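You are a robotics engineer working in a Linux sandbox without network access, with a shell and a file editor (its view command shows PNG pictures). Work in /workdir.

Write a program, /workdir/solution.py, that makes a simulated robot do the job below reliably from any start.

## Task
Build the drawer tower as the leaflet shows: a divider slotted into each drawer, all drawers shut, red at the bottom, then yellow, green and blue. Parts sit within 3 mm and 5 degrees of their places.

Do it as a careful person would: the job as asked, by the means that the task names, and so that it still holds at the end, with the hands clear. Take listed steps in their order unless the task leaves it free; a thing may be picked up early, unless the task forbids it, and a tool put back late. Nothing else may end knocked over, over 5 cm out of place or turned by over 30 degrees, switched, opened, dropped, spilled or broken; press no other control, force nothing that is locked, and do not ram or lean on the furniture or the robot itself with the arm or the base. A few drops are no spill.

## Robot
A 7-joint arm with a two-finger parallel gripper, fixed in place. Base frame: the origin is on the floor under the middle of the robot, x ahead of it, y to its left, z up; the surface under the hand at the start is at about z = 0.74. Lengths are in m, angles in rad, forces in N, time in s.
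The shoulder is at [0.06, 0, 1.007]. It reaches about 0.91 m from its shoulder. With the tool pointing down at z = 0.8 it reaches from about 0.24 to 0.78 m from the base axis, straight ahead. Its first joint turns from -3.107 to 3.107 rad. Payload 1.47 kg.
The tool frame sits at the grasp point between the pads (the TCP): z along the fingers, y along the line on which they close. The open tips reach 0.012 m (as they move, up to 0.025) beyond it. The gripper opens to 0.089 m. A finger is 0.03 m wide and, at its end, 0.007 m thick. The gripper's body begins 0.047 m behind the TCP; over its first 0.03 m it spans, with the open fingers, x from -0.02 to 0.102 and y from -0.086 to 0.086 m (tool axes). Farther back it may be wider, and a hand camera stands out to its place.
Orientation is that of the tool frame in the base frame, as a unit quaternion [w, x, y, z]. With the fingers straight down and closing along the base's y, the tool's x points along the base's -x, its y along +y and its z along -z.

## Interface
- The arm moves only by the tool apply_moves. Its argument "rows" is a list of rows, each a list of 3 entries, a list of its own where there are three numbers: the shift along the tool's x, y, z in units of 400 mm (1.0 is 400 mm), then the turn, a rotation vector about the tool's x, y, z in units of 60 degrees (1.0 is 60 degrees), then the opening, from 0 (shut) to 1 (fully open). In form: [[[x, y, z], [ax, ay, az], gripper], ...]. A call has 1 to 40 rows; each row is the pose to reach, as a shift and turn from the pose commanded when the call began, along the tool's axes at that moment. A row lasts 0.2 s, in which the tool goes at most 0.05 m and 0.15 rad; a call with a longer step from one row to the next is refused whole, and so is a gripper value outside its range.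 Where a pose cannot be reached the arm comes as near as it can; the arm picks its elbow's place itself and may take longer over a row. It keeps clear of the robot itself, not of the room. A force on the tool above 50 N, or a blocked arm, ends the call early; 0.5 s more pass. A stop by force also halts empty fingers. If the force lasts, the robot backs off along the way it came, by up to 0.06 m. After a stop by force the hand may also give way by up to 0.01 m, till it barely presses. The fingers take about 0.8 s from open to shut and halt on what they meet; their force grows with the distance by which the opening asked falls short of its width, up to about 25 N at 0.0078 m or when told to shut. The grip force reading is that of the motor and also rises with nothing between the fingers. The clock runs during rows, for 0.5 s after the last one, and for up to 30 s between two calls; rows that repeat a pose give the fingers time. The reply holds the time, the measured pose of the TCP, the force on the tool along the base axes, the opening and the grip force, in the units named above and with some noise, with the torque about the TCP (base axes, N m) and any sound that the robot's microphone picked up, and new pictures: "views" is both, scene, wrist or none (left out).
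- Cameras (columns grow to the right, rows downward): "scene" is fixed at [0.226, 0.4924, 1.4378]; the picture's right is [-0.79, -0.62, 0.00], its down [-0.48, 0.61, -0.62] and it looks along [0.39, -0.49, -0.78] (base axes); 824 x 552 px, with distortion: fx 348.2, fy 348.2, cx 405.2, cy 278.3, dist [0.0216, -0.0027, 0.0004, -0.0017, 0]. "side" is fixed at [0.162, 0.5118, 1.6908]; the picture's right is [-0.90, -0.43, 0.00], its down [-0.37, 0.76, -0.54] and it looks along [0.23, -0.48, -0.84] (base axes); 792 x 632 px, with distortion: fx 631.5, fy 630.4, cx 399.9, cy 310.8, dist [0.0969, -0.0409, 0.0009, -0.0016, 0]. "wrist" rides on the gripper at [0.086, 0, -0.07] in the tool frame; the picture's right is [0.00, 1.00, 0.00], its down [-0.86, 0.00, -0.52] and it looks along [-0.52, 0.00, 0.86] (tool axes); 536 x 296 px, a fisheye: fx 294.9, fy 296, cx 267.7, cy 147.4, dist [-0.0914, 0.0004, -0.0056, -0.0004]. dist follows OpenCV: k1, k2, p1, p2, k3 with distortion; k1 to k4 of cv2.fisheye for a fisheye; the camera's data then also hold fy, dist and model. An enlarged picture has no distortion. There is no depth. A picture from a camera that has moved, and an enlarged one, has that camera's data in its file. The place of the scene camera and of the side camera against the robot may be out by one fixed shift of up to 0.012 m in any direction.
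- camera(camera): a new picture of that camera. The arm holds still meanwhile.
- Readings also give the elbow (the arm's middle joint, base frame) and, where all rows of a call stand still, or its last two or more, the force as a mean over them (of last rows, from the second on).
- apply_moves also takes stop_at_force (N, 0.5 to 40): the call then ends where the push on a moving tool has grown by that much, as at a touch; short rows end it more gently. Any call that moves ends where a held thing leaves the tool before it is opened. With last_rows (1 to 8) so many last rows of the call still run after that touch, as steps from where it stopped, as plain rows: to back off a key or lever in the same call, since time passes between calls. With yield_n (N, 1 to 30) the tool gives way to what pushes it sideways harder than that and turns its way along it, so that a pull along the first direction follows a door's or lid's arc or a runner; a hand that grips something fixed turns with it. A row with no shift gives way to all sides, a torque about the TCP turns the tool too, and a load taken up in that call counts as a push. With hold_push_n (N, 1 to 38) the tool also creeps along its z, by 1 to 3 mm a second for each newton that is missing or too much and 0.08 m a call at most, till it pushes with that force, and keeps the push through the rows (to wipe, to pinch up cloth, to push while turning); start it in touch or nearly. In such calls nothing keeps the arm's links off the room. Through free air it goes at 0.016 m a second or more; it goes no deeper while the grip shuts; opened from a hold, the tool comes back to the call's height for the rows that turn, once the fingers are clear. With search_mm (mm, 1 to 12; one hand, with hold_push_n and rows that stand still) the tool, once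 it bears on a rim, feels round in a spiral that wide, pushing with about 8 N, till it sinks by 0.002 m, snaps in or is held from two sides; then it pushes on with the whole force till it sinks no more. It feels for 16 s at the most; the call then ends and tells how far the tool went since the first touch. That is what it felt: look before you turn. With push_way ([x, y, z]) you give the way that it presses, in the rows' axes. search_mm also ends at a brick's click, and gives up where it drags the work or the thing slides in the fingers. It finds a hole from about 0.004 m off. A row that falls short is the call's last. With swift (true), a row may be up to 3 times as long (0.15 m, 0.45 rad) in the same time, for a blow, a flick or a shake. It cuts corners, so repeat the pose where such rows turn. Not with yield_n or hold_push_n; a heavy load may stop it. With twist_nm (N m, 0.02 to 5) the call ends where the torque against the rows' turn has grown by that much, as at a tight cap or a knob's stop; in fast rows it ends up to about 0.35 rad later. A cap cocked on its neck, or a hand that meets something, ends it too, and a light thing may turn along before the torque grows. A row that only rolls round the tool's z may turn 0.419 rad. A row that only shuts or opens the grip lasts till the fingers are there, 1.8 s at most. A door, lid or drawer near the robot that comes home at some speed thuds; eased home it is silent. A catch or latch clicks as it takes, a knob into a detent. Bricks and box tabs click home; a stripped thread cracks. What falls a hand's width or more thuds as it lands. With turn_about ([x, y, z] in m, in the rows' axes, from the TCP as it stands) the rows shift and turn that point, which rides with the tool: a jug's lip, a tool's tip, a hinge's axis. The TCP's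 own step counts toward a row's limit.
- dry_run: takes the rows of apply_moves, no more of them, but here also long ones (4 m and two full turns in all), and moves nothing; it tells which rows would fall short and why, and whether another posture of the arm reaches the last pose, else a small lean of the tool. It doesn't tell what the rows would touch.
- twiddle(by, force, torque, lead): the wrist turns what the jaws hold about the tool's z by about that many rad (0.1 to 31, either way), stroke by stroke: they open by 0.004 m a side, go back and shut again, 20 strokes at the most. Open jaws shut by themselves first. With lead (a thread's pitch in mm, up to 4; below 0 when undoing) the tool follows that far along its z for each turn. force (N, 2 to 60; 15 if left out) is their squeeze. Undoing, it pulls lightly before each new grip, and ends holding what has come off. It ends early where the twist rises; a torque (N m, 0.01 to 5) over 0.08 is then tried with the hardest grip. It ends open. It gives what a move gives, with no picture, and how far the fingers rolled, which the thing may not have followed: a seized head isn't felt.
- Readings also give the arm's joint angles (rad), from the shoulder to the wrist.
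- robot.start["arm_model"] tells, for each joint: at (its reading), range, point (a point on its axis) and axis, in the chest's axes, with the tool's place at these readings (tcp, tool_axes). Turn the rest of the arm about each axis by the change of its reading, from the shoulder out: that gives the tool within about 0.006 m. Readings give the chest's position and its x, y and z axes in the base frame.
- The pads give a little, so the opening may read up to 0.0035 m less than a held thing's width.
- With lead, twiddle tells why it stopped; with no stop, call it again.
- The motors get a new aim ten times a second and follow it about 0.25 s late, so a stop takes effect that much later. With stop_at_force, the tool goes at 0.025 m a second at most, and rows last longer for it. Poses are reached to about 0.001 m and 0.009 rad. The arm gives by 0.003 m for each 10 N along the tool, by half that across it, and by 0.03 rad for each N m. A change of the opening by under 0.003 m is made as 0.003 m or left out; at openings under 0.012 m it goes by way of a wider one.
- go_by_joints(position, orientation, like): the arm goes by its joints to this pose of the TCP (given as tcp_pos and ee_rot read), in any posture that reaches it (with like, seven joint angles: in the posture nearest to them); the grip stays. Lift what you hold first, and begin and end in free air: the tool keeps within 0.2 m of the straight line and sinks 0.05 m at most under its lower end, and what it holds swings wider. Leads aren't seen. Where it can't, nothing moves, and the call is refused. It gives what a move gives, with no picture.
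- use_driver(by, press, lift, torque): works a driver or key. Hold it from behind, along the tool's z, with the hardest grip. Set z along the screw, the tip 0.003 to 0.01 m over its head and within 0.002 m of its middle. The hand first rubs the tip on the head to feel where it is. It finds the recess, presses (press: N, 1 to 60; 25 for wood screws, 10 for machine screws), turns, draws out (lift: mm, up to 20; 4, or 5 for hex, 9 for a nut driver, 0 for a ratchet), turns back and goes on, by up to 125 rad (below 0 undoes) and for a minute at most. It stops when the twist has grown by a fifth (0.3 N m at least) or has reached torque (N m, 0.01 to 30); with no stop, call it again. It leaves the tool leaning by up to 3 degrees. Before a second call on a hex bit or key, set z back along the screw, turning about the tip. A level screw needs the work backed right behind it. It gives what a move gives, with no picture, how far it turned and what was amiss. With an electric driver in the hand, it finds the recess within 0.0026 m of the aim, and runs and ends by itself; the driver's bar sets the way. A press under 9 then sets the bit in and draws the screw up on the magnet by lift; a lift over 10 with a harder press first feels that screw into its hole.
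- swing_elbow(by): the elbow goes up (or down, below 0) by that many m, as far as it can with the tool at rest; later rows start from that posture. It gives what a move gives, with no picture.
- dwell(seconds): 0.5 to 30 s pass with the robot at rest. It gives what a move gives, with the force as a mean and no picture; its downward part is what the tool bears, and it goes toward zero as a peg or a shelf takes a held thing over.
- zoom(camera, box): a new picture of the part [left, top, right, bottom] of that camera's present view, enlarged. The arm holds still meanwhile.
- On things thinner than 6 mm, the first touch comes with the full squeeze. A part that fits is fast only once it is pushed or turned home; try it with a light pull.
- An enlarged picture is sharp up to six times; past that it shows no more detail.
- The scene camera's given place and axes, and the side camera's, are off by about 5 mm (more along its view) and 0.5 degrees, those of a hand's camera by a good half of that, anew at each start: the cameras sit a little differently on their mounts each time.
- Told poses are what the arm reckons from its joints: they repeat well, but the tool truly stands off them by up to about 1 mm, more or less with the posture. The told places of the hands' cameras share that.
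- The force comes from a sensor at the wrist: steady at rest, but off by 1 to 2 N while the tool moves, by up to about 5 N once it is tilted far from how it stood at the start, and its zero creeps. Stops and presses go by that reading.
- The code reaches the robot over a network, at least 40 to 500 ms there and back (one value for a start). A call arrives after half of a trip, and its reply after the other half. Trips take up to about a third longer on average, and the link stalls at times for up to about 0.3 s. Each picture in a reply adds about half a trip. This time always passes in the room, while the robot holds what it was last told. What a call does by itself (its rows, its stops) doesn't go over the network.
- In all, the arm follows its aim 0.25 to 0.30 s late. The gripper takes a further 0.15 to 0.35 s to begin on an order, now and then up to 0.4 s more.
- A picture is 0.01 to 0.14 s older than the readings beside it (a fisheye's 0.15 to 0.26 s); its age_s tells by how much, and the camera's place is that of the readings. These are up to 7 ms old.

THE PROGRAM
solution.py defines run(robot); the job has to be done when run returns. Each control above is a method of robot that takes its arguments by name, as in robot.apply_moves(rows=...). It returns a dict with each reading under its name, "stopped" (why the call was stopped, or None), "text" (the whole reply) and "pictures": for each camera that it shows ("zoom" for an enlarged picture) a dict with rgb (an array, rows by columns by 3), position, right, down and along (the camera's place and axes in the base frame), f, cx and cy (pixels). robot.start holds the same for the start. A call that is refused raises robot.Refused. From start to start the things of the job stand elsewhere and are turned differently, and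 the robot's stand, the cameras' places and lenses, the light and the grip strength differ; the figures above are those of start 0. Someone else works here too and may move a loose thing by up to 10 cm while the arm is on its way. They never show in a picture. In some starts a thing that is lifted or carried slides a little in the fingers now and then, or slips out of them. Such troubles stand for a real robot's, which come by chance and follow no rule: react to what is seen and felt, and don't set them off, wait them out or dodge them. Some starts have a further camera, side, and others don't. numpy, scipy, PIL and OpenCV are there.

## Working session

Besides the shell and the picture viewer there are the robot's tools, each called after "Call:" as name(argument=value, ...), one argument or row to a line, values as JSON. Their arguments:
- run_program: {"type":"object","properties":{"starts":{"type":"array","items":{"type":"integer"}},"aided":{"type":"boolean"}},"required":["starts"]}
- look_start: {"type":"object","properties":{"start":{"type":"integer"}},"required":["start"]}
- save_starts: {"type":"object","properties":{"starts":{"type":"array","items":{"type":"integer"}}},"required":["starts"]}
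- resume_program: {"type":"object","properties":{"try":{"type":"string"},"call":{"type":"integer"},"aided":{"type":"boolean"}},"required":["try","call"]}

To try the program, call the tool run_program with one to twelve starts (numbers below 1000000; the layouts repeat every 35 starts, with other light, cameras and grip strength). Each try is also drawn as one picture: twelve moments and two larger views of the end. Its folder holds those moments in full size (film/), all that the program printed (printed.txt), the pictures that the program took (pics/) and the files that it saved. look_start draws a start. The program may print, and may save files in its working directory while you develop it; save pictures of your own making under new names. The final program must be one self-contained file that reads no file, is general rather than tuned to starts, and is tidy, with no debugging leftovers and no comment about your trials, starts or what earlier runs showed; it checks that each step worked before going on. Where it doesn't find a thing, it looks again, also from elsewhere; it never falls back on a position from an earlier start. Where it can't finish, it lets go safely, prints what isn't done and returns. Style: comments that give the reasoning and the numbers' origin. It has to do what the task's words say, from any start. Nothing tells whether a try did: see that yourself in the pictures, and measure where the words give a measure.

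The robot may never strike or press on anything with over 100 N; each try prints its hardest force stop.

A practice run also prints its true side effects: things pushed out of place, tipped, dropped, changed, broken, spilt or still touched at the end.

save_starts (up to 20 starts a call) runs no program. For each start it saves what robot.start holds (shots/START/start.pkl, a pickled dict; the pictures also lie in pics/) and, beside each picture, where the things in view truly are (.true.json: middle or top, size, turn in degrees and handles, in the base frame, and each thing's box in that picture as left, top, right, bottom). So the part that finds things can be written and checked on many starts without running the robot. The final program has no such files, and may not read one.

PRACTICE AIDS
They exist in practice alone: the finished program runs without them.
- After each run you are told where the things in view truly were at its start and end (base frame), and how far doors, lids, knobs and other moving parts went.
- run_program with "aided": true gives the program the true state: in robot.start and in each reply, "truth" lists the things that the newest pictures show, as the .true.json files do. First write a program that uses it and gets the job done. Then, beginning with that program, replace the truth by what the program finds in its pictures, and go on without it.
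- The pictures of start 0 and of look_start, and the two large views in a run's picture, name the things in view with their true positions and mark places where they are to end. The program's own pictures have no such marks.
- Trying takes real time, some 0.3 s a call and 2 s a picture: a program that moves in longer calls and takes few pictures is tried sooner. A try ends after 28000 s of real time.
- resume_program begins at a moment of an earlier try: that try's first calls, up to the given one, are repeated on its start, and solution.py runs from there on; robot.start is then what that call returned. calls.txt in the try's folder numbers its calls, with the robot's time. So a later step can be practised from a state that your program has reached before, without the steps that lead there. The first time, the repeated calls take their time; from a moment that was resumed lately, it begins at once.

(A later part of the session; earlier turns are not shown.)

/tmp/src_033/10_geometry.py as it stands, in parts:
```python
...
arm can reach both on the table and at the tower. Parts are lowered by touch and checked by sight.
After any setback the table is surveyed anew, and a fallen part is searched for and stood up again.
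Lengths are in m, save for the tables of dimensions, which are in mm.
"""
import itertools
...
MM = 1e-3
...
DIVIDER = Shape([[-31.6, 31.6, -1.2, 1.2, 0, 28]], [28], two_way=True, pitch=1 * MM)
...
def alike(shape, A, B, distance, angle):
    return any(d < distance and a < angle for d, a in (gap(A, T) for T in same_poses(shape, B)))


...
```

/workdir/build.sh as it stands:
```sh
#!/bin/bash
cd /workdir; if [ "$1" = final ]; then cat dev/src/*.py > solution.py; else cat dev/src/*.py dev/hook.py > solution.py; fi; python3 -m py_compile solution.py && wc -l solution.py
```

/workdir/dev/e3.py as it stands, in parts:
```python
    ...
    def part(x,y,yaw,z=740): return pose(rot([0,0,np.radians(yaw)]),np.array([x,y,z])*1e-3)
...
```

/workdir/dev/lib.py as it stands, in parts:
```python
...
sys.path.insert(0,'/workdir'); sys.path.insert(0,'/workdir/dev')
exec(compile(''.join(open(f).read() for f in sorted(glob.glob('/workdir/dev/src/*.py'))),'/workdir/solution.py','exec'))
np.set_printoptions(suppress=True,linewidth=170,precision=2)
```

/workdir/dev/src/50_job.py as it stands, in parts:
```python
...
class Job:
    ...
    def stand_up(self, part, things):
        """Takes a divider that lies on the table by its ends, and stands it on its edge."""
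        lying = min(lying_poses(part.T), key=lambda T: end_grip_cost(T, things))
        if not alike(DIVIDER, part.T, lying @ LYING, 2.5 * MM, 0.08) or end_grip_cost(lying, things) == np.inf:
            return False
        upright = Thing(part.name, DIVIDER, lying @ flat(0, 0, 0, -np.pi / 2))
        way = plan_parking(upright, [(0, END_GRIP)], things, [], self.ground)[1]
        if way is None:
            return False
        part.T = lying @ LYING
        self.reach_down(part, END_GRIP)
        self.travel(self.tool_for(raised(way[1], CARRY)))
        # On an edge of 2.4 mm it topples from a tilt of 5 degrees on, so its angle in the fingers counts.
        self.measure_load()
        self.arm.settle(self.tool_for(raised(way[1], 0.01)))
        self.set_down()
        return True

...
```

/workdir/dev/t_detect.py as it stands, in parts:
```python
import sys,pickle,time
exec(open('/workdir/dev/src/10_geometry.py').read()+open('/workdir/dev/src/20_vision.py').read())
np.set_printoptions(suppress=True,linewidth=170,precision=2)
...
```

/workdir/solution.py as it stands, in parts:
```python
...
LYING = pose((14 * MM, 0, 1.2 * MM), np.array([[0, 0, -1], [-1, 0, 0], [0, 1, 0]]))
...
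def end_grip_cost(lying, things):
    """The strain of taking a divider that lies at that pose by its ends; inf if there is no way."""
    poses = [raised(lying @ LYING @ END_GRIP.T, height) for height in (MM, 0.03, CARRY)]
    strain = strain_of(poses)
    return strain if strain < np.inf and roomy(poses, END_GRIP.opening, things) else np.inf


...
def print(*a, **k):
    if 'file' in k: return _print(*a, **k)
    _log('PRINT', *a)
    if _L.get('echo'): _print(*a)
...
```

```bash
cd /workdir; cat dev/ev.sh; ls runs/038_start121; cat dev/hook.py | head -90; sed -n 1,30p dev/src/45_rescue.py
```

```text
#!/bin/bash
# events of runs: dev/ev.sh 017 [width]
for d in /workdir/runs/$1*; do echo "== $(basename $d) $(grep END $d/log.txt)"; grep -E "^DROP|^PRINT|^> (reach_down|drag|topple|upend|shift|make_room|put_down)|Error|left the tool" $d/log.txt | grep -v "(injected)" | sed -E 's/^PRINT //; s/^> ([a-z_]+).*/[\1]/; s/ m [0-9.]+ n [0-9.]+ s [0-9.]+ c [0-9.]+ k [0-9.]+//; s/found w/f/; s/^  t=([0-9]+) .*left the tool.*/NATURAL t=\1/' | cut -c1-${2:-110} | tr '\n' ';' | sed 's/DROP/\nDROP/g; s/NATURAL/\nNATURAL/g'; echo; done
calls.txt
film
film.png
log.txt
pics
printed.txt
solution.py
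views.pkl


# ======== DEV HOOK ========
import pickle as _pk, time as _tm, traceback as _tb, sys as _sys
np.set_printoptions(suppress=True, linewidth=200, precision=1)
_L = dict(f=None, views=[], n=0, calls=0, job=None)
def _log(*a):
    print(*a, file=_L['f'], flush=True)
def _d(A, B):
    D = inv(A) @ B
    return np.r_[D[:3, 3], turn_of(D)] * 1e3
_print = print
def print(*a, **k):
    if 'file' in k: return _print(*a, **k)
    _log('PRINT', *a)
    if _L.get('echo'): _print(*a)
_follow = Arm.follow
def _f(self, poses, **o):
    T = poses[-1]; ok = _follow(self, poses, **o); r = self.reading
    _log(f"  t={r['clock']:.0f} {_sys._getframe(1).f_code.co_name}/{_sys._getframe(2).f_code.co_name} n={len(poses)} z={r['tcp_pos'][2]:.4f} err", np.r_[self.tool[:3,3]-T[:3,3], turn_of(self.tool@inv(T))]*1e3, 'F', r['ft_force'], 'w', r['grip_width'], 'j3 %.2f j6 %.2f j7 %.2f'%tuple(r['joint angles'][i] for i in (2,5,6)), (r['stopped'] or '')[:90], r.get('sound') or '')
    return ok
Arm.follow = _f
_call = Arm.call
def _c(self, control, **k):
    T = self.tool; r = _call(self, control, **k)
    if control == 'swing_elbow': _log(f"  t={r['clock']:.0f} swing j3 {self.reading['joint angles'][2]:.2f} -> {r['joint angles'][2]:.2f}", (np.array(r['tcp_pos'])-T[:3,3])*1e3, r['stopped'] or '')
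    return r
Arm.call = _c
_look = Arm.look
def _lk(self, points=None):
    v = _look(self, points); v.id = _L['n']; _L['n'] += 1; v.fits = []; j = _L['job']
    v.rec = dict(id=v.id, jpg=cv2.imencode('.png', v.rgb)[1], f=v.f, centre=v.centre, told=v.told, tool=v.tool, width=self.width, M=self.mount_error, fits=v.fits,
                 things=[(t.name, t.shape.boxes, t.T.copy()) for t in j.things()], load=j.load and (j.load.name, j.load.T.copy()), by=_sys._getframe(2).f_code.co_name)
    _L['views'].append(v.rec); return v
Arm.look = _lk
_fit = Fit.__init__
def _ft(self, shape, T, views, basis, *a, **k):
    _fit(self, shape, T, views, basis, *a, **k); fr = _sys._getframe(1); st = []
    while fr: st.append(fr.f_code.co_name); fr = fr.f_back
    if 'find_leaflet' in st: _log(f'    leaflet m={self.match:.2f} seen={self.seen:.2f}')
    if not {'find_parts', 'calibrate', 'find_leaflet', 'find_fallen'} & set(st):
        nm = {id(FRAME): 'frame', id(DRAWER): 'drawer', id(DIVIDER): 'divider', id(COVER): 'cover', id(PLATE): 'plate'}.get(id(shape), 'block')
        _log(f"    fit v{[v.id for v in views]} {[s for s in st if s[0]!='<' and s not in ('either_way','fit_from','fit_at','fit_of')][0]} {nm} m={self.match:.2f} seen={self.seen:.2f} f={views[-1].f:.0f} d", _d(T, self.T))
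        for v in views: v.fits.append((nm, shape.boxes, T, self.T, self.match))
Fit.__init__ = _ft
def _wrap(name):
    fn = getattr(Job, name)
    def w(self, *a, **k):
        _log('>', name, *[getattr(x, 'name', '') for x in a], *[('grip', x.T[:3,3]*1e3, round(float(x.cost),2)) for x in a if isinstance(x, Grip)], f'cpu {_tm.process_time():.0f}')
        r = fn(self, *a, **k)
        if 'survey' in name: _log('  M', _d(np.eye(4), self.arm.mount_error), [(t.name, np.round(t.middle[:2]*1e3,1).tolist(), round(float(np.degrees(yaw_of(t.T))),1)) for t in self.things()])
        return r
    setattr(Job, name, w)
for _n in ('first_survey', 'survey', 'sight', 'pick', 'park', 'build_in', 'regroup', 'search', 'put_down', 'stand_up', 'lay_out', 'reach_down', 'set_down', 'drag', 'topple', 'upend', 'make_room', 'shift', 'push_home', 'draw_nearer'):
    if hasattr(Job, _n): _wrap(_n)
_init = Job.__init__
def _i(self, robot): _L['job'] = self; _init(self, robot)
Job.__init__ = _i
_run = run
def run(robot):
    _L.update(f=open('log.txt', 'w'), views=[], n=0)
    try: _run(robot)
    except Exception: _log(_tb.format_exc()); _print(_tb.format_exc()[-600:])
    finally:
        _pk.dump(_L['views'], open('views.pkl', 'wb')); j = _L['job']; _log('END', len(j.tower), 'clock', j.arm.reading['clock'], f'cpu {_tm.process_time():.0f}')
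_ff = find_fallen
def find_fallen(views, shape, own, spot, guesses, things):
    part = _sys._getframe(1).f_locals['part']; w, T = _ff(views, shape, own, spot, guesses, things)
    _log('PRINT found w %.2f tilt %.2f' % (w, tilt_of(T)), np.round(apply(T, shape.middle) * 1e3))
    views[0].rec['search'] = dict(ids=[v.id for v in views], name=part.name, spot=spot, guesses=guesses, own=own)
    if _L.get('truth'):
        c = [np.array(t['centre']) for t in _L['truth'] if all(k in t['name'] for k in part.name.split())]
        if c: _log('PRINT off %.0f' % (min(norm(x - apply(T, part.shape.middle)) for x in c) * 1e3))
    return w, T
_call0 = Arm.call
def _c0(self, control, **k):
    r = _call0(self, control, **k)
    if control == 'zoom' and r.get('truth'): _L['truth'] = r['truth']
    return r
Arm.call = _c0


# ---------------------------------------------------------------- plans for fallen parts

# A divider on its face, in a frame that lies on the table under its middle, x towards its lower edge.
LYING = pose((14 * MM, 0, 1.2 * MM), np.array([[0, 0, -1], [-1, 0, 0], [0, 1, 0]]))

# To stand it up, the fingers take its ends with their lowest corners, 7 mm from its upper edge, and
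# swing over by a quarter turn. They lean by 1 rad at first, so that the camera stays off the table
# at the end. The grip is planned 3 mm over the table; the rest of the way is felt.
END_GRIP = Grip(inv(LYING) @ downward((-7 * MM, 0, 3 * MM), 0, 1.0) @ pose((FINGER * MM, 0, -tip_reach(63.2 * MM))),
                63.2 * MM, 70 * MM)


def end_grip_cost(lying, things):
    """The strain of taking a divider that lies at that pose by its ends; inf if there is no way."""
    poses = [raised(lying @ LYING @ END_GRIP.T, height) for height in (MM, 0.03, CARRY)]
    strain = strain_of(poses)
    return strain if strain < np.inf and roomy(poses, END_GRIP.opening, things) else np.inf


def lying_poses(T):
    """The two poses on the table, one for each long edge, that a divider at T is nearest to."""
    yaw, middle = yaw_of(T) + np.pi / 2, apply(T, DIVIDER.middle)
    return [flat(*middle[:2], TABLE, yaw + turn) for turn in (0, np.pi)]


def things_near(point, things):
    return [thing for thing in things if norm(thing.middle - point) < thing.shape.radius + 0.3]
```

```bash
cd /workdir; grep -E "^> |^PRINT" runs/038_start122/log.txt | grep -v "^> sight\|^> pick\|^> build_in" | cut -c1-110 | sed -n 5,50p; echo; grep -B16 -A3 "nothing under" runs/038_start121/log.txt | cut -c1-170
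```

```text
PRINT Setback: a move ended early: stopped in row 8: the held thing left the tool.
> regroup cpu 55
> search divider cpu 55
PRINT found w 0.60 tilt 0.10 [ 461. -387.  758.]
> survey cpu 59
PRINT Setback: a move ended early: stopped in row 4: the held thing left the tool.
> regroup cpu 70
> search divider cpu 70
PRINT found w 0.67 tilt 1.55 [ 443. -400.  754.]
> survey cpu 73
> stand_up divider  cpu 83
> lay_out divider  cpu 83
> reach_down divider  ('grip', array([ -4.1, -26.7,  14.4]), 0.0) cpu 86
> set_down cpu 86
> search divider cpu 86
PRINT found w 0.67 tilt 1.45 [ 553. -230.  741.]
> stand_up divider  cpu 89
> lay_out divider  cpu 89
> reach_down divider  ('grip', array([ 0. , 21.2, 21.4]), 0.0) cpu 93
> set_down cpu 93
> search divider cpu 93
PRINT found w 0.68 tilt 1.45 [ 552. -232.  741.]
> stand_up divider  cpu 96
> lay_out divider  cpu 96
> reach_down divider  ('grip', array([ 0. , 21.2, 21.3]), 0.0) cpu 100
> set_down cpu 100
> search divider cpu 100
PRINT found w 0.66 tilt 1.46 [ 553. -231.  741.]
> stand_up divider  cpu 103
> lay_out divider  cpu 103
> reach_down divider  ('grip', array([ 0. , 21.4, 19.7]), 0.0) cpu 106
> set_down cpu 106
> search divider cpu 106
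PRINT found w 0.67 tilt 1.45 [ 553. -230.  741.]
> stand_up divider  cpu 109
> lay_out divider  cpu 109
> reach_down divider  ('grip', array([ 0. , 21.3, 19.9]), 0.0) cpu 113
> set_down cpu 113
> search divider cpu 113
PRINT found w 0.69 tilt 1.55 [ 553. -231.  741.]
> stand_up divider  cpu 116
> reach_down divider  ('grip', array([-0. , 25. , 29.3]), 0.0) cpu 117
> set_down cpu 117
> search divider cpu 117
PRINT found w 0.55 tilt 0.01 [ 553. -231.  754.]
PRINT Setback: a move ended early: stopped in row 8: the held thing left the tool.

    fit v[180] measure_load cover m=0.56 seen=0.42 f=573 d [ 0.  -0.   0.  -0.3  0.   0.2]
    fit v[180] build_in frame m=0.00 seen=0.00 f=573 d [-0.  0.  0.  0.  0.  0.]
  t=1083 go/line n=2 z=0.9904 err [-0.3 -0.4  0.1 -2.3  7.   1.5] F [0.6, -0.8, -0.7] w 0.004 j3 0.29 j6 0.54 j7 0.09  
  t=1085 feel/lower n=6 z=0.9674 err [-0.   0.2  0.1 -4.3  7.1  1.1] F [0.8, -0.6, -0.7] w 0.004 j3 0.30 j6 0.47 j7 0.11  
    fit v[181] measure_load cover m=0.59 seen=0.42 f=576 d [ 1.2  0.2 -0.3 -0.5  0.   1.6]
    fit v[181] measure_load cover m=0.70 seen=0.42 f=576 d [-0.  -1.1 -7.8  0.9  0.  -0.1]
    fit v[181] measure_load cover m=0.70 seen=0.42 f=576 d [ 0.  -0.  -0.   0.2  0.   0. ]
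    fit v[181] measure_load cover m=0.70 seen=0.42 f=576 d [-0.   0.  -0.  -0.1 -0.  -0.1]
  t=1086 go/line n=2 z=0.9725 err [-0.1  0.7  0.1 -4.2  7.6  0.9] F [0.9, -0.7, -0.8] w 0.004 j3 0.29 j6 0.48 j7 0.11  
  t=1088 go/settle n=4 z=0.9722 err [-0.4 -0.  -0.2 -1.8  7.4 -0.6] F [0.8, -0.8, -0.9] w 0.004 j3 0.29 j6 0.48 j7 0.11  
  t=1089 go/settle n=4 z=0.9729 err [-0.1 -0.   0.5 -1.8  7.4 -0.6] F [0.7, -0.8, -0.7] w 0.004 j3 0.29 j6 0.48 j7 0.11  
  t=1091 go/settle n=4 z=0.9719 err [ 0.3 -0.  -0.5  0.9  3.3  4.2] F [0.5, -0.8, -0.5] w 0.004 j3 0.29 j6 0.47 j7 0.10  
  t=1092 go/settle n=4 z=0.9725 err [ 0.5 -0.2  0.1  0.9  3.3  4.2] F [0.7, -0.8, -0.6] w 0.004 j3 0.29 j6 0.48 j7 0.10  
  t=1094 feel/lower n=4 z=0.9570 err [-0.1  0.4 -0.4  0.7  1.4  4.3] F [0.9, 0.4, -0.3] w 0.004 j3 0.29 j6 0.43 j7 0.11  
    fit v[182] measure_load cover m=0.70 seen=0.42 f=580 d [0.9 0.  0.3 2.3 0.  0.9]
    fit v[182] measure_load cover m=0.70 seen=0.42 f=580 d [ 0.  -0.   0.   0.2  0.   0.2]
PRINT Setback: there is nothing under the cover.
> regroup cpu 106
  t=1097 go/line n=8 z=1.0173 err [-0.   0.3 -0.1  0.9  3.3  4.2] F [0.4, -0.8, -0.8] w 0.004 j3 0.34 j6 0.61 j7 0.06  
> put_down cpu 106
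```

```bash
cd /workdir; grep -A60 -m1 "^> pick cover" runs/038_start121/log.txt | cut -c1-130 | grep -E "fit|^>|PRINT|feel" | head -30; echo ...; grep -A22 "^> put_down" runs/038_start121/log.txt | cut -c1-130
```

```text
> pick cover  ('grip', array([ 0. ,  8.5, 41.1]), 0.2) cpu 105
    fit v[177] pick cover m=0.83 seen=0.53 f=694 d [-0.7 -0.3  0.1  0.   0.  -0.3]
  t=1069 feel/pick n=15 z=0.7810 err [ 0.2  0.2 -0.2 -0.3  1.5  0.2] F [0.4, -1.0, -0.3] w 0.018 j3 -0.18 j6 0.67 j7 0.81  
    fit v[178] measure_load cover m=0.83 seen=0.42 f=573 d [-0.4 -0.2 -0.   2.5 -0.  -1. ]
    fit v[178] measure_load cover m=0.83 seen=0.42 f=573 d [-0.   0.  -0.   0.1  0.  -0.1]
    fit v[179] measure_load cover m=0.81 seen=0.42 f=572 d [ 0.   0.   0.2 -1.4  0.   1.8]
    fit v[179] measure_load cover m=0.81 seen=0.42 f=572 d [-0.  -0.  -0.  -0.3  0.   0.2]
> build_in cover  cpu 106
    fit v[180] measure_load cover m=0.58 seen=0.42 f=573 d [ 1.1  0.5 -0.1  4.7 -0.   1.7]
    fit v[180] measure_load cover m=0.56 seen=0.42 f=573 d [ 0.  -0.   0.  -0.3  0.   0.2]
    fit v[180] build_in frame m=0.00 seen=0.00 f=573 d [-0.  0.  0.  0.  0.  0.]
  t=1085 feel/lower n=6 z=0.9674 err [-0.   0.2  0.1 -4.3  7.1  1.1] F [0.8, -0.6, -0.7] w 0.004 j3 0.30 j6 0.47 j7 0.11  
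    fit v[181] measure_load cover m=0.59 seen=0.42 f=576 d [ 1.2  0.2 -0.3 -0.5  0.   1.6]
    fit v[181] measure_load cover m=0.70 seen=0.42 f=576 d [-0.  -1.1 -7.8  0.9  0.  -0.1]
    fit v[181] measure_load cover m=0.70 seen=0.42 f=576 d [ 0.  -0.  -0.   0.2  0.   0. ]
    fit v[181] measure_load cover m=0.70 seen=0.42 f=576 d [-0.   0.  -0.  -0.1 -0.  -0.1]
  t=1094 feel/lower n=4 z=0.9570 err [-0.1  0.4 -0.4  0.7  1.4  4.3] F [0.9, 0.4, -0.3] w 0.004 j3 0.29 j6 0.43 j7 0.11  
    fit v[182] measure_load cover m=0.70 seen=0.42 f=580 d [0.9 0.  0.3 2.3 0.  0.9]
    fit v[182] measure_load cover m=0.70 seen=0.42 f=580 d [ 0.  -0.   0.   0.2  0.   0.2]
PRINT Setback: there is nothing under the cover.
> regroup cpu 106
> put_down cpu 106
> park  cpu 106
    fit v[183] measure_load cover m=0.81 seen=0.42 f=580 d [-0.1  0.9  3.9 -2.7  0.  -0.1]
    fit v[183] measure_load cover m=0.81 seen=0.42 f=580 d [ 0.   0.   0.   0.1  0.  -0.1]
  t=1111 feel/park n=20 z=0.7851 err [ 0.7 -0.5  1.  -2.2 -0.7 -0.8] F [0.5, -1.1, -0.1] w 0.004 j3 -0.17 j6 0.67 j7 0.83  
    fit v[184] measure_load cover m=0.83 seen=0.42 f=579 d [-0.2 -0.2  0.1  4.9  0.   1.3]
    fit v[184] measure_load cover m=0.83 seen=0.42 f=579 d [-0.   0.   0.   0.2  0.   0.1]
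> survey cpu 107
    fit v[185, 186, 187, 188, 189, 190, 191, 192, 193, 194] find_tower frame m=0.67 seen=2.16 f=335 d [-0.2 -1.   0.   0.   0.   4
...
> put_down cpu 106
> park  cpu 106
  t=1104 go/travel n=33 z=0.8664 err [ 0.4  0.   0.4 -1.2 -1.1  2.1] F [0.6, -1.1, -1.1] w 0.004 j3 -0.15 j6 0.79 j7 0.79  
    fit v[183] measure_load cover m=0.81 seen=0.42 f=580 d [-0.1  0.9  3.9 -2.7  0.  -0.1]
    fit v[183] measure_load cover m=0.81 seen=0.42 f=580 d [ 0.   0.   0.   0.1  0.  -0.1]
  t=1106 go/line n=2 z=0.8620 err [ 0.2 -0.5 -0.1 -3.7 -2.1  1.1] F [0.3, -1.2, -1.1] w 0.004 j3 -0.15 j6 0.79 j7 0.79  
  t=1111 feel/park n=20 z=0.7851 err [ 0.7 -0.5  1.  -2.2 -0.7 -0.8] F [0.5, -1.1, -0.1] w 0.004 j3 -0.17 j6 0.67 j7 0.83  
    fit v[184] measure_load cover m=0.83 seen=0.42 f=579 d [-0.2 -0.2  0.1  4.9  0.   1.3]
    fit v[184] measure_load cover m=0.83 seen=0.42 f=579 d [-0.   0.   0.   0.2  0.   0.1]
  t=1113 grip/let_go n=2 z=0.7851 err [ 0.8 -0.4  1.  -2.2 -0.7 -0.8] F [0.4, -1.1, -0.3] w 0.018 j3 -0.17 j6 0.67 j7 0.83  
  t=1115 go/line n=6 z=0.8300 err [ 0.5 -0.   0.9 -2.2 -0.7 -0.8] F [0.2, -1.2, -0.8] w 0.018 j3 -0.16 j6 0.73 j7 0.81  
> survey cpu 107
  t=1119 go/travel n=19 z=1.1404 err [ 0.3  0.1  0.4 -3.8  2.3  1.2] F [0.5, -1.3, -0.5] w 0.018 j3 -0.37 j6 0.85 j7 0.13  
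  t=1122 grip/travel n=2 z=1.1404 err [ 0.3 -0.   0.3 -3.8  2.3  1.2] F [0.6, -1.2, -0.4] w 0.0889 j3 -0.37 j6 0.85 j7 0.13  
  t=1125 go/travel n=11 z=1.1394 err [ 0.2  0.4 -0.6 -2.4 -2.9 -1.7] F [0.4, -1.0, -0.2] w 0.0889 j3 -0.20 j6 0.83 j7 0.07  
  t=1129 go/travel n=12 z=1.2003 err [-0.1  0.1  0.3 -4.5  3.2  5.5] F [0.9, -1.1, -0.1] w 0.0889 j3 -0.08 j6 0.53 j7 0.09  
  t=1132 go/travel n=12 z=1.1395 err [-0.6 -0.1 -0.5 -6.7  3.3  4.7] F [0.6, -0.7, -0.1] w 0.0889 j3 -0.05 j6 0.84 j7 0.01  
  t=1136 go/travel n=12 z=1.2001 err [-0.1  0.7  0.1 -2.4  4.8  1.2] F [0.9, -0.9, 0.2] w 0.0889 j3 0.02 j6 0.53 j7 -0.02  
  t=1139 go/travel n=12 z=1.1388 err [-1.  -0.2 -1.2 -3.2  2.9  3.4] F [0.5, -1.0, 0.3] w 0.0889 j3 0.11 j6 0.84 j7 -0.04  
  t=1143 go/travel n=11 z=1.1389 err [-0.8 -0.1 -1.1 -1.1  5.2  1.3] F [0.3, -0.7, 0.2] w 0.0889 j3 0.28 j6 0.85 j7 -0.09  
  t=1146 go/travel n=11 z=1.0598 err [-0.2 -0.4 -0.2 -3.5 -0.2  1. ] F [0.1, -0.4, 0.2] w 0.0889 j3 0.03 j6 1.16 j7 -0.76  
  t=1150 go/travel n=16 z=1.0606 err [ 0.4 -0.2  0.6 -7.9 -0.5  2.2] F [0.1, -0.8, -0.2] w 0.0889 j3 -0.03 j6 1.10 j7 0.02  
  t=1155 go/travel n=16 z=1.0611 err [ 0.5 -0.4  1.1  0.7  3.3  2.9] F [0.0, -1.1, -0.3] w 0.0889 j3 -0.10 j6 1.18 j7 0.80  
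```

```bash
cd /workdir; python3 - <<'E'
import re
p='dev/src/50_job.py'; s=open(p).read()
old="""        if not alike(DIVIDER, part.T, lying @ LYING, 2.5 * MM, 0.08) or end_grip_cost(lying, things) == np.inf:
"""
new="""        # Sight may be out by 2 mm at each long edge, which on its 28 mm makes a tilt of 0.15 rad.
        if not alike(DIVIDER, part.T, lying @ LYING, 2.5 * MM, 0.15) or end_grip_cost(lying, things) == np.inf:
"""
assert old in s; open(p,'w').write(s.replace(old,new))
p='dev/src/10_geometry.py'; s=open(p).read()
old="""After any setback the table is surveyed anew, and a fallen part is searched for and stood up again.
"""
new="""After any setback the table is surveyed anew, and a fallen part is searched for and stood up again.
The tower is built where the plate lies, unless that has to be pulled a little nearer to be in reach.
"""
assert old in s; open(p,'w').write(s.replace(old,new))
E
./build.sh final; awk 'length>120' solution.py; python3 - <<'E'
import ast,re,collections
s=open('/workdir/solution.py').read(); t=ast.parse(s)
words=collections.Counter(re.findall(r'[A-Za-z_][A-Za-z_0-9]*',re.sub(r'#.*','',s)))
names=set()
for n in ast.walk(t):
    if isinstance(n,(ast.FunctionDef,ast.ClassDef)): names.add(n.name)
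    if isinstance(n,ast.Name) and isinstance(n.ctx,ast.Store): names.add(n.id)
    if isinstance(n,ast.Attribute) and isinstance(n.ctx,ast.Store): names.add(n.attr)
    if isinstance(n,ast.arg): names.add(n.arg)
print('used once:',[n for n in names if words[n]<2])
# unused locals
for f in ast.walk(t):
    if isinstance(f,ast.FunctionDef):
        st={n.id for n in ast.walk(f) if isinstance(n,ast.Name) and isinstance(n.ctx,ast.Store)}|{a.arg for a in f.args.args}
        ld={n.id for n in ast.walk(f) if isinstance(n,ast.Name) and isinstance(n.ctx,ast.Load)}
        u=st-ld-{'_','self'}
        if u: print(f.name,u)
E
grep -n -i -E "open\(|pickle|truth|debug|trial|TODO|\bstarts?\b.*#|#.*\b(start|run|runs|tries|try)\b" solution.py | cut -c1-160; grep -n "print(" solution.py
```

```text
2384 solution.py
used once: []
423:    def worth(trials):
424:        total = -0.002 * sum(len(t) for t, _ in tables) * (trials ** 2).sum(1)
427:            column = np.clip(np.rint(gain @ trials.T + last / 2), 0, last).astype(int)
432:    trials = np.vstack([np.zeros(n), dice.uniform(-1, 1, (2000, n)), dice.normal(0, 0.25, (500, n))])
434:        best = trials[np.argsort(-worth(trials))[:20]]
435:        trials = np.vstack([best, np.repeat(best, 25, 0) + dice.normal(0, spread, (500, n))])
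436:    return basis @ trials[worth(trials).argmax()]
662:        # The plate's plain outline also fits the frames and the cover, so it needs more tries.
716:        # For each direction, a map of how far each pixel is from a stroke that runs about that way.
789:    trials = np.reshape([corner @ own for corner in corners_among(edges_in_space(strokes, spot))], (-1, 4, 4))
790:    trials = trials[(trials[:, 2, :3] @ shape.body.T + trials[:, 2, 3:]).min(1) > TABLE - 6 * MM]
792:    points = np.einsum('nij,kj->nki', trials[:, :3, :3], shape.points[some]) + trials[:, None, :3, 3]
793:    ways = np.einsum('nij,kj->nki', trials[:, :3, :3], shape.ways[some])
796:    for T in trials[np.argsort(-worth.reshape(-1, len(some)).sum(1))]:
1608:# Where to try next, in steps of a goal's play, when a part lands on an edge instead of going in.
2366:                print(f'Setback: {trouble}.')
2378:        print('Not built in: ' + ', '.join(self.to_do) + '.' if self.to_do else 'The tower is built.')
```

```bash
cd /workdir; sed -n 1,143p dev/src/25_fallen.py | grep -E '#|"""'; sed -n 31,200p dev/src/45_rescue.py | grep -E '#|"""'
```

```text
# ---------------------------------------------------------------- finding a fallen part
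# A find on the part is worth 0.5 or more where it is in full view, and one off it under 0.4.
    """The straight edges in a view that no known thing accounts for."""
        # The grain of the wood and the rims of soft shadows are fainter than a part's edges.
        # For each direction, a map of how far each pixel is from a stroke that runs about that way.
        """For each bit of edge, from 1 on a stroke that runs its way to 0 at that reach from one."""
    """The ends of the edges near a spot on which two views agree, and which another bears out."""
        # Each stroke's ends lie where their rays pierce the other stroke's plane.
    """A pose for each two edges that meet square, with its x and y along them."""
    """Takes each corner among the new edges for each corner of a part, and keeps what fits best."""
    """The hues on the upward faces of a part at T; upright faces mirror their surroundings."""
    """The share of a part's visible edges at T that lie on strokes."""
    """Ways to seize a divider that lies anyhow at T, as (cost, grip), with the fingers about upright.
    """
                # The tips may come right down to what it lies on; the last 3 mm are felt.
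    """The room round upright fingers that span a divider on its face, by its width or by its length."""
    """The level shifts that would give the fingers more room at a divider, the best first."""
    # Its middle plane, less a millimetre at each end, so that it may graze the walls of a drawer.
    """Where shut fingertips can press on a divider, and by how much they are to slide it; or None."""
    """Where to let go of a divider, seized at T, so that it can be stood up: the tool's pose."""
    # It will not land just there, so the neighbouring poses should do as well.
    """Where shut fingers begin and end a push that tips a part from its side onto its floor; or None."""
    # It is pushed at three quarters of its height, and falls by itself before that is 25 mm beyond its floor.
WITHDRAWN = pose((0, 0, -0.055))            # so far back along the fingers, they are clear of such a part
    """Grips on a part that lies upside down: a drawer's knob or body, or a post under a frame's floor."""
    """A grip on a part that lies upside down, and its pose on end, with room to fall on its floor; or None."""
        # The more the hand leans at first, the less it has to afterwards.
```

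```bash
cd /workdir; sed -n 109,127p dev/src/25_fallen.py | grep -c candidates; sed -i 's/\btrials\b/samples/g' dev/src/20_vision.py; sed -i 's/\btrials\b/options/g' dev/src/25_fallen.py; ./build.sh final; awk 'length>120' solution.py; sed -n 423,436p solution.py; sed -n 783,802p solution.py; md5sum solution.py; cp solution.py dev/final_candidate.py; tail -8 solution.py
```

```text
0
2384 solution.py
    def worth(samples):
        total = -0.002 * sum(len(t) for t, _ in tables) * (samples ** 2).sum(1)
        for table, gain in tables:
            last = table.shape[1] - 1
            column = np.clip(np.rint(gain @ samples.T + last / 2), 0, last).astype(int)
            total = total + np.take_along_axis(table, column, 1).sum(0)
        return total

    dice, n = np.random.default_rng(0), basis.shape[1]
    samples = np.vstack([np.zeros(n), dice.uniform(-1, 1, (2000, n)), dice.normal(0, 0.25, (500, n))])
    for spread in (0.2, 0.1, 0.05, 0.025):
        best = samples[np.argsort(-worth(samples))[:20]]
        samples = np.vstack([best, np.repeat(best, 25, 0) + dice.normal(0, spread, (500, n))])
    return basis @ samples[worth(samples).argmax()]

def likely_poses(shape, strokes, spot, count):
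    """Takes each corner among the new edges for each corner of a part, and keeps what fits best."""
    inward = -np.sign(shape.body - shape.body.mean(0))
    own = inv([corner_pose(corner, *(np.eye(3) * signs)[list(pair)]) for corner, signs in zip(shape.body, inward)
               for pair in itertools.permutations(range(3), 2)])
    options = np.reshape([corner @ own for corner in corners_among(edges_in_space(strokes, spot))], (-1, 4, 4))
    options = options[(options[:, 2, :3] @ shape.body.T + options[:, 2, 3:]).min(1) > TABLE - 6 * MM]
    some = np.random.default_rng(0).choice(np.flatnonzero(shape.convex), 100)
    points = np.einsum('nij,kj->nki', options[:, :3, :3], shape.points[some]) + options[:, None, :3, 3]
    ways = np.einsum('nij,kj->nki', options[:, :3, :3], shape.ways[some])
    worth = sum(s.nearness(points.reshape(-1, 3), ways.reshape(-1, 3), 4 * MM) for s in strokes)
    poses = []
    for T in options[np.argsort(-worth.reshape(-1, len(some)).sum(1))]:
        if not any(alike(shape, T, U, 5 * MM, 0.1) for U in poses):
            poses.append(T)
            if len(poses) == count:
                break
    return poses

76d836a670efbdb5c0d88740f221610d  solution.py
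            self.travel(from_polar(0, 0.37, 1.1))
        print('Not built in: ' + ', '.join(self.to_do) + '.' if self.to_do else 'The tower is built.')


def run(robot):
    job = Job(robot)
    job.build()
    job.finish()
```

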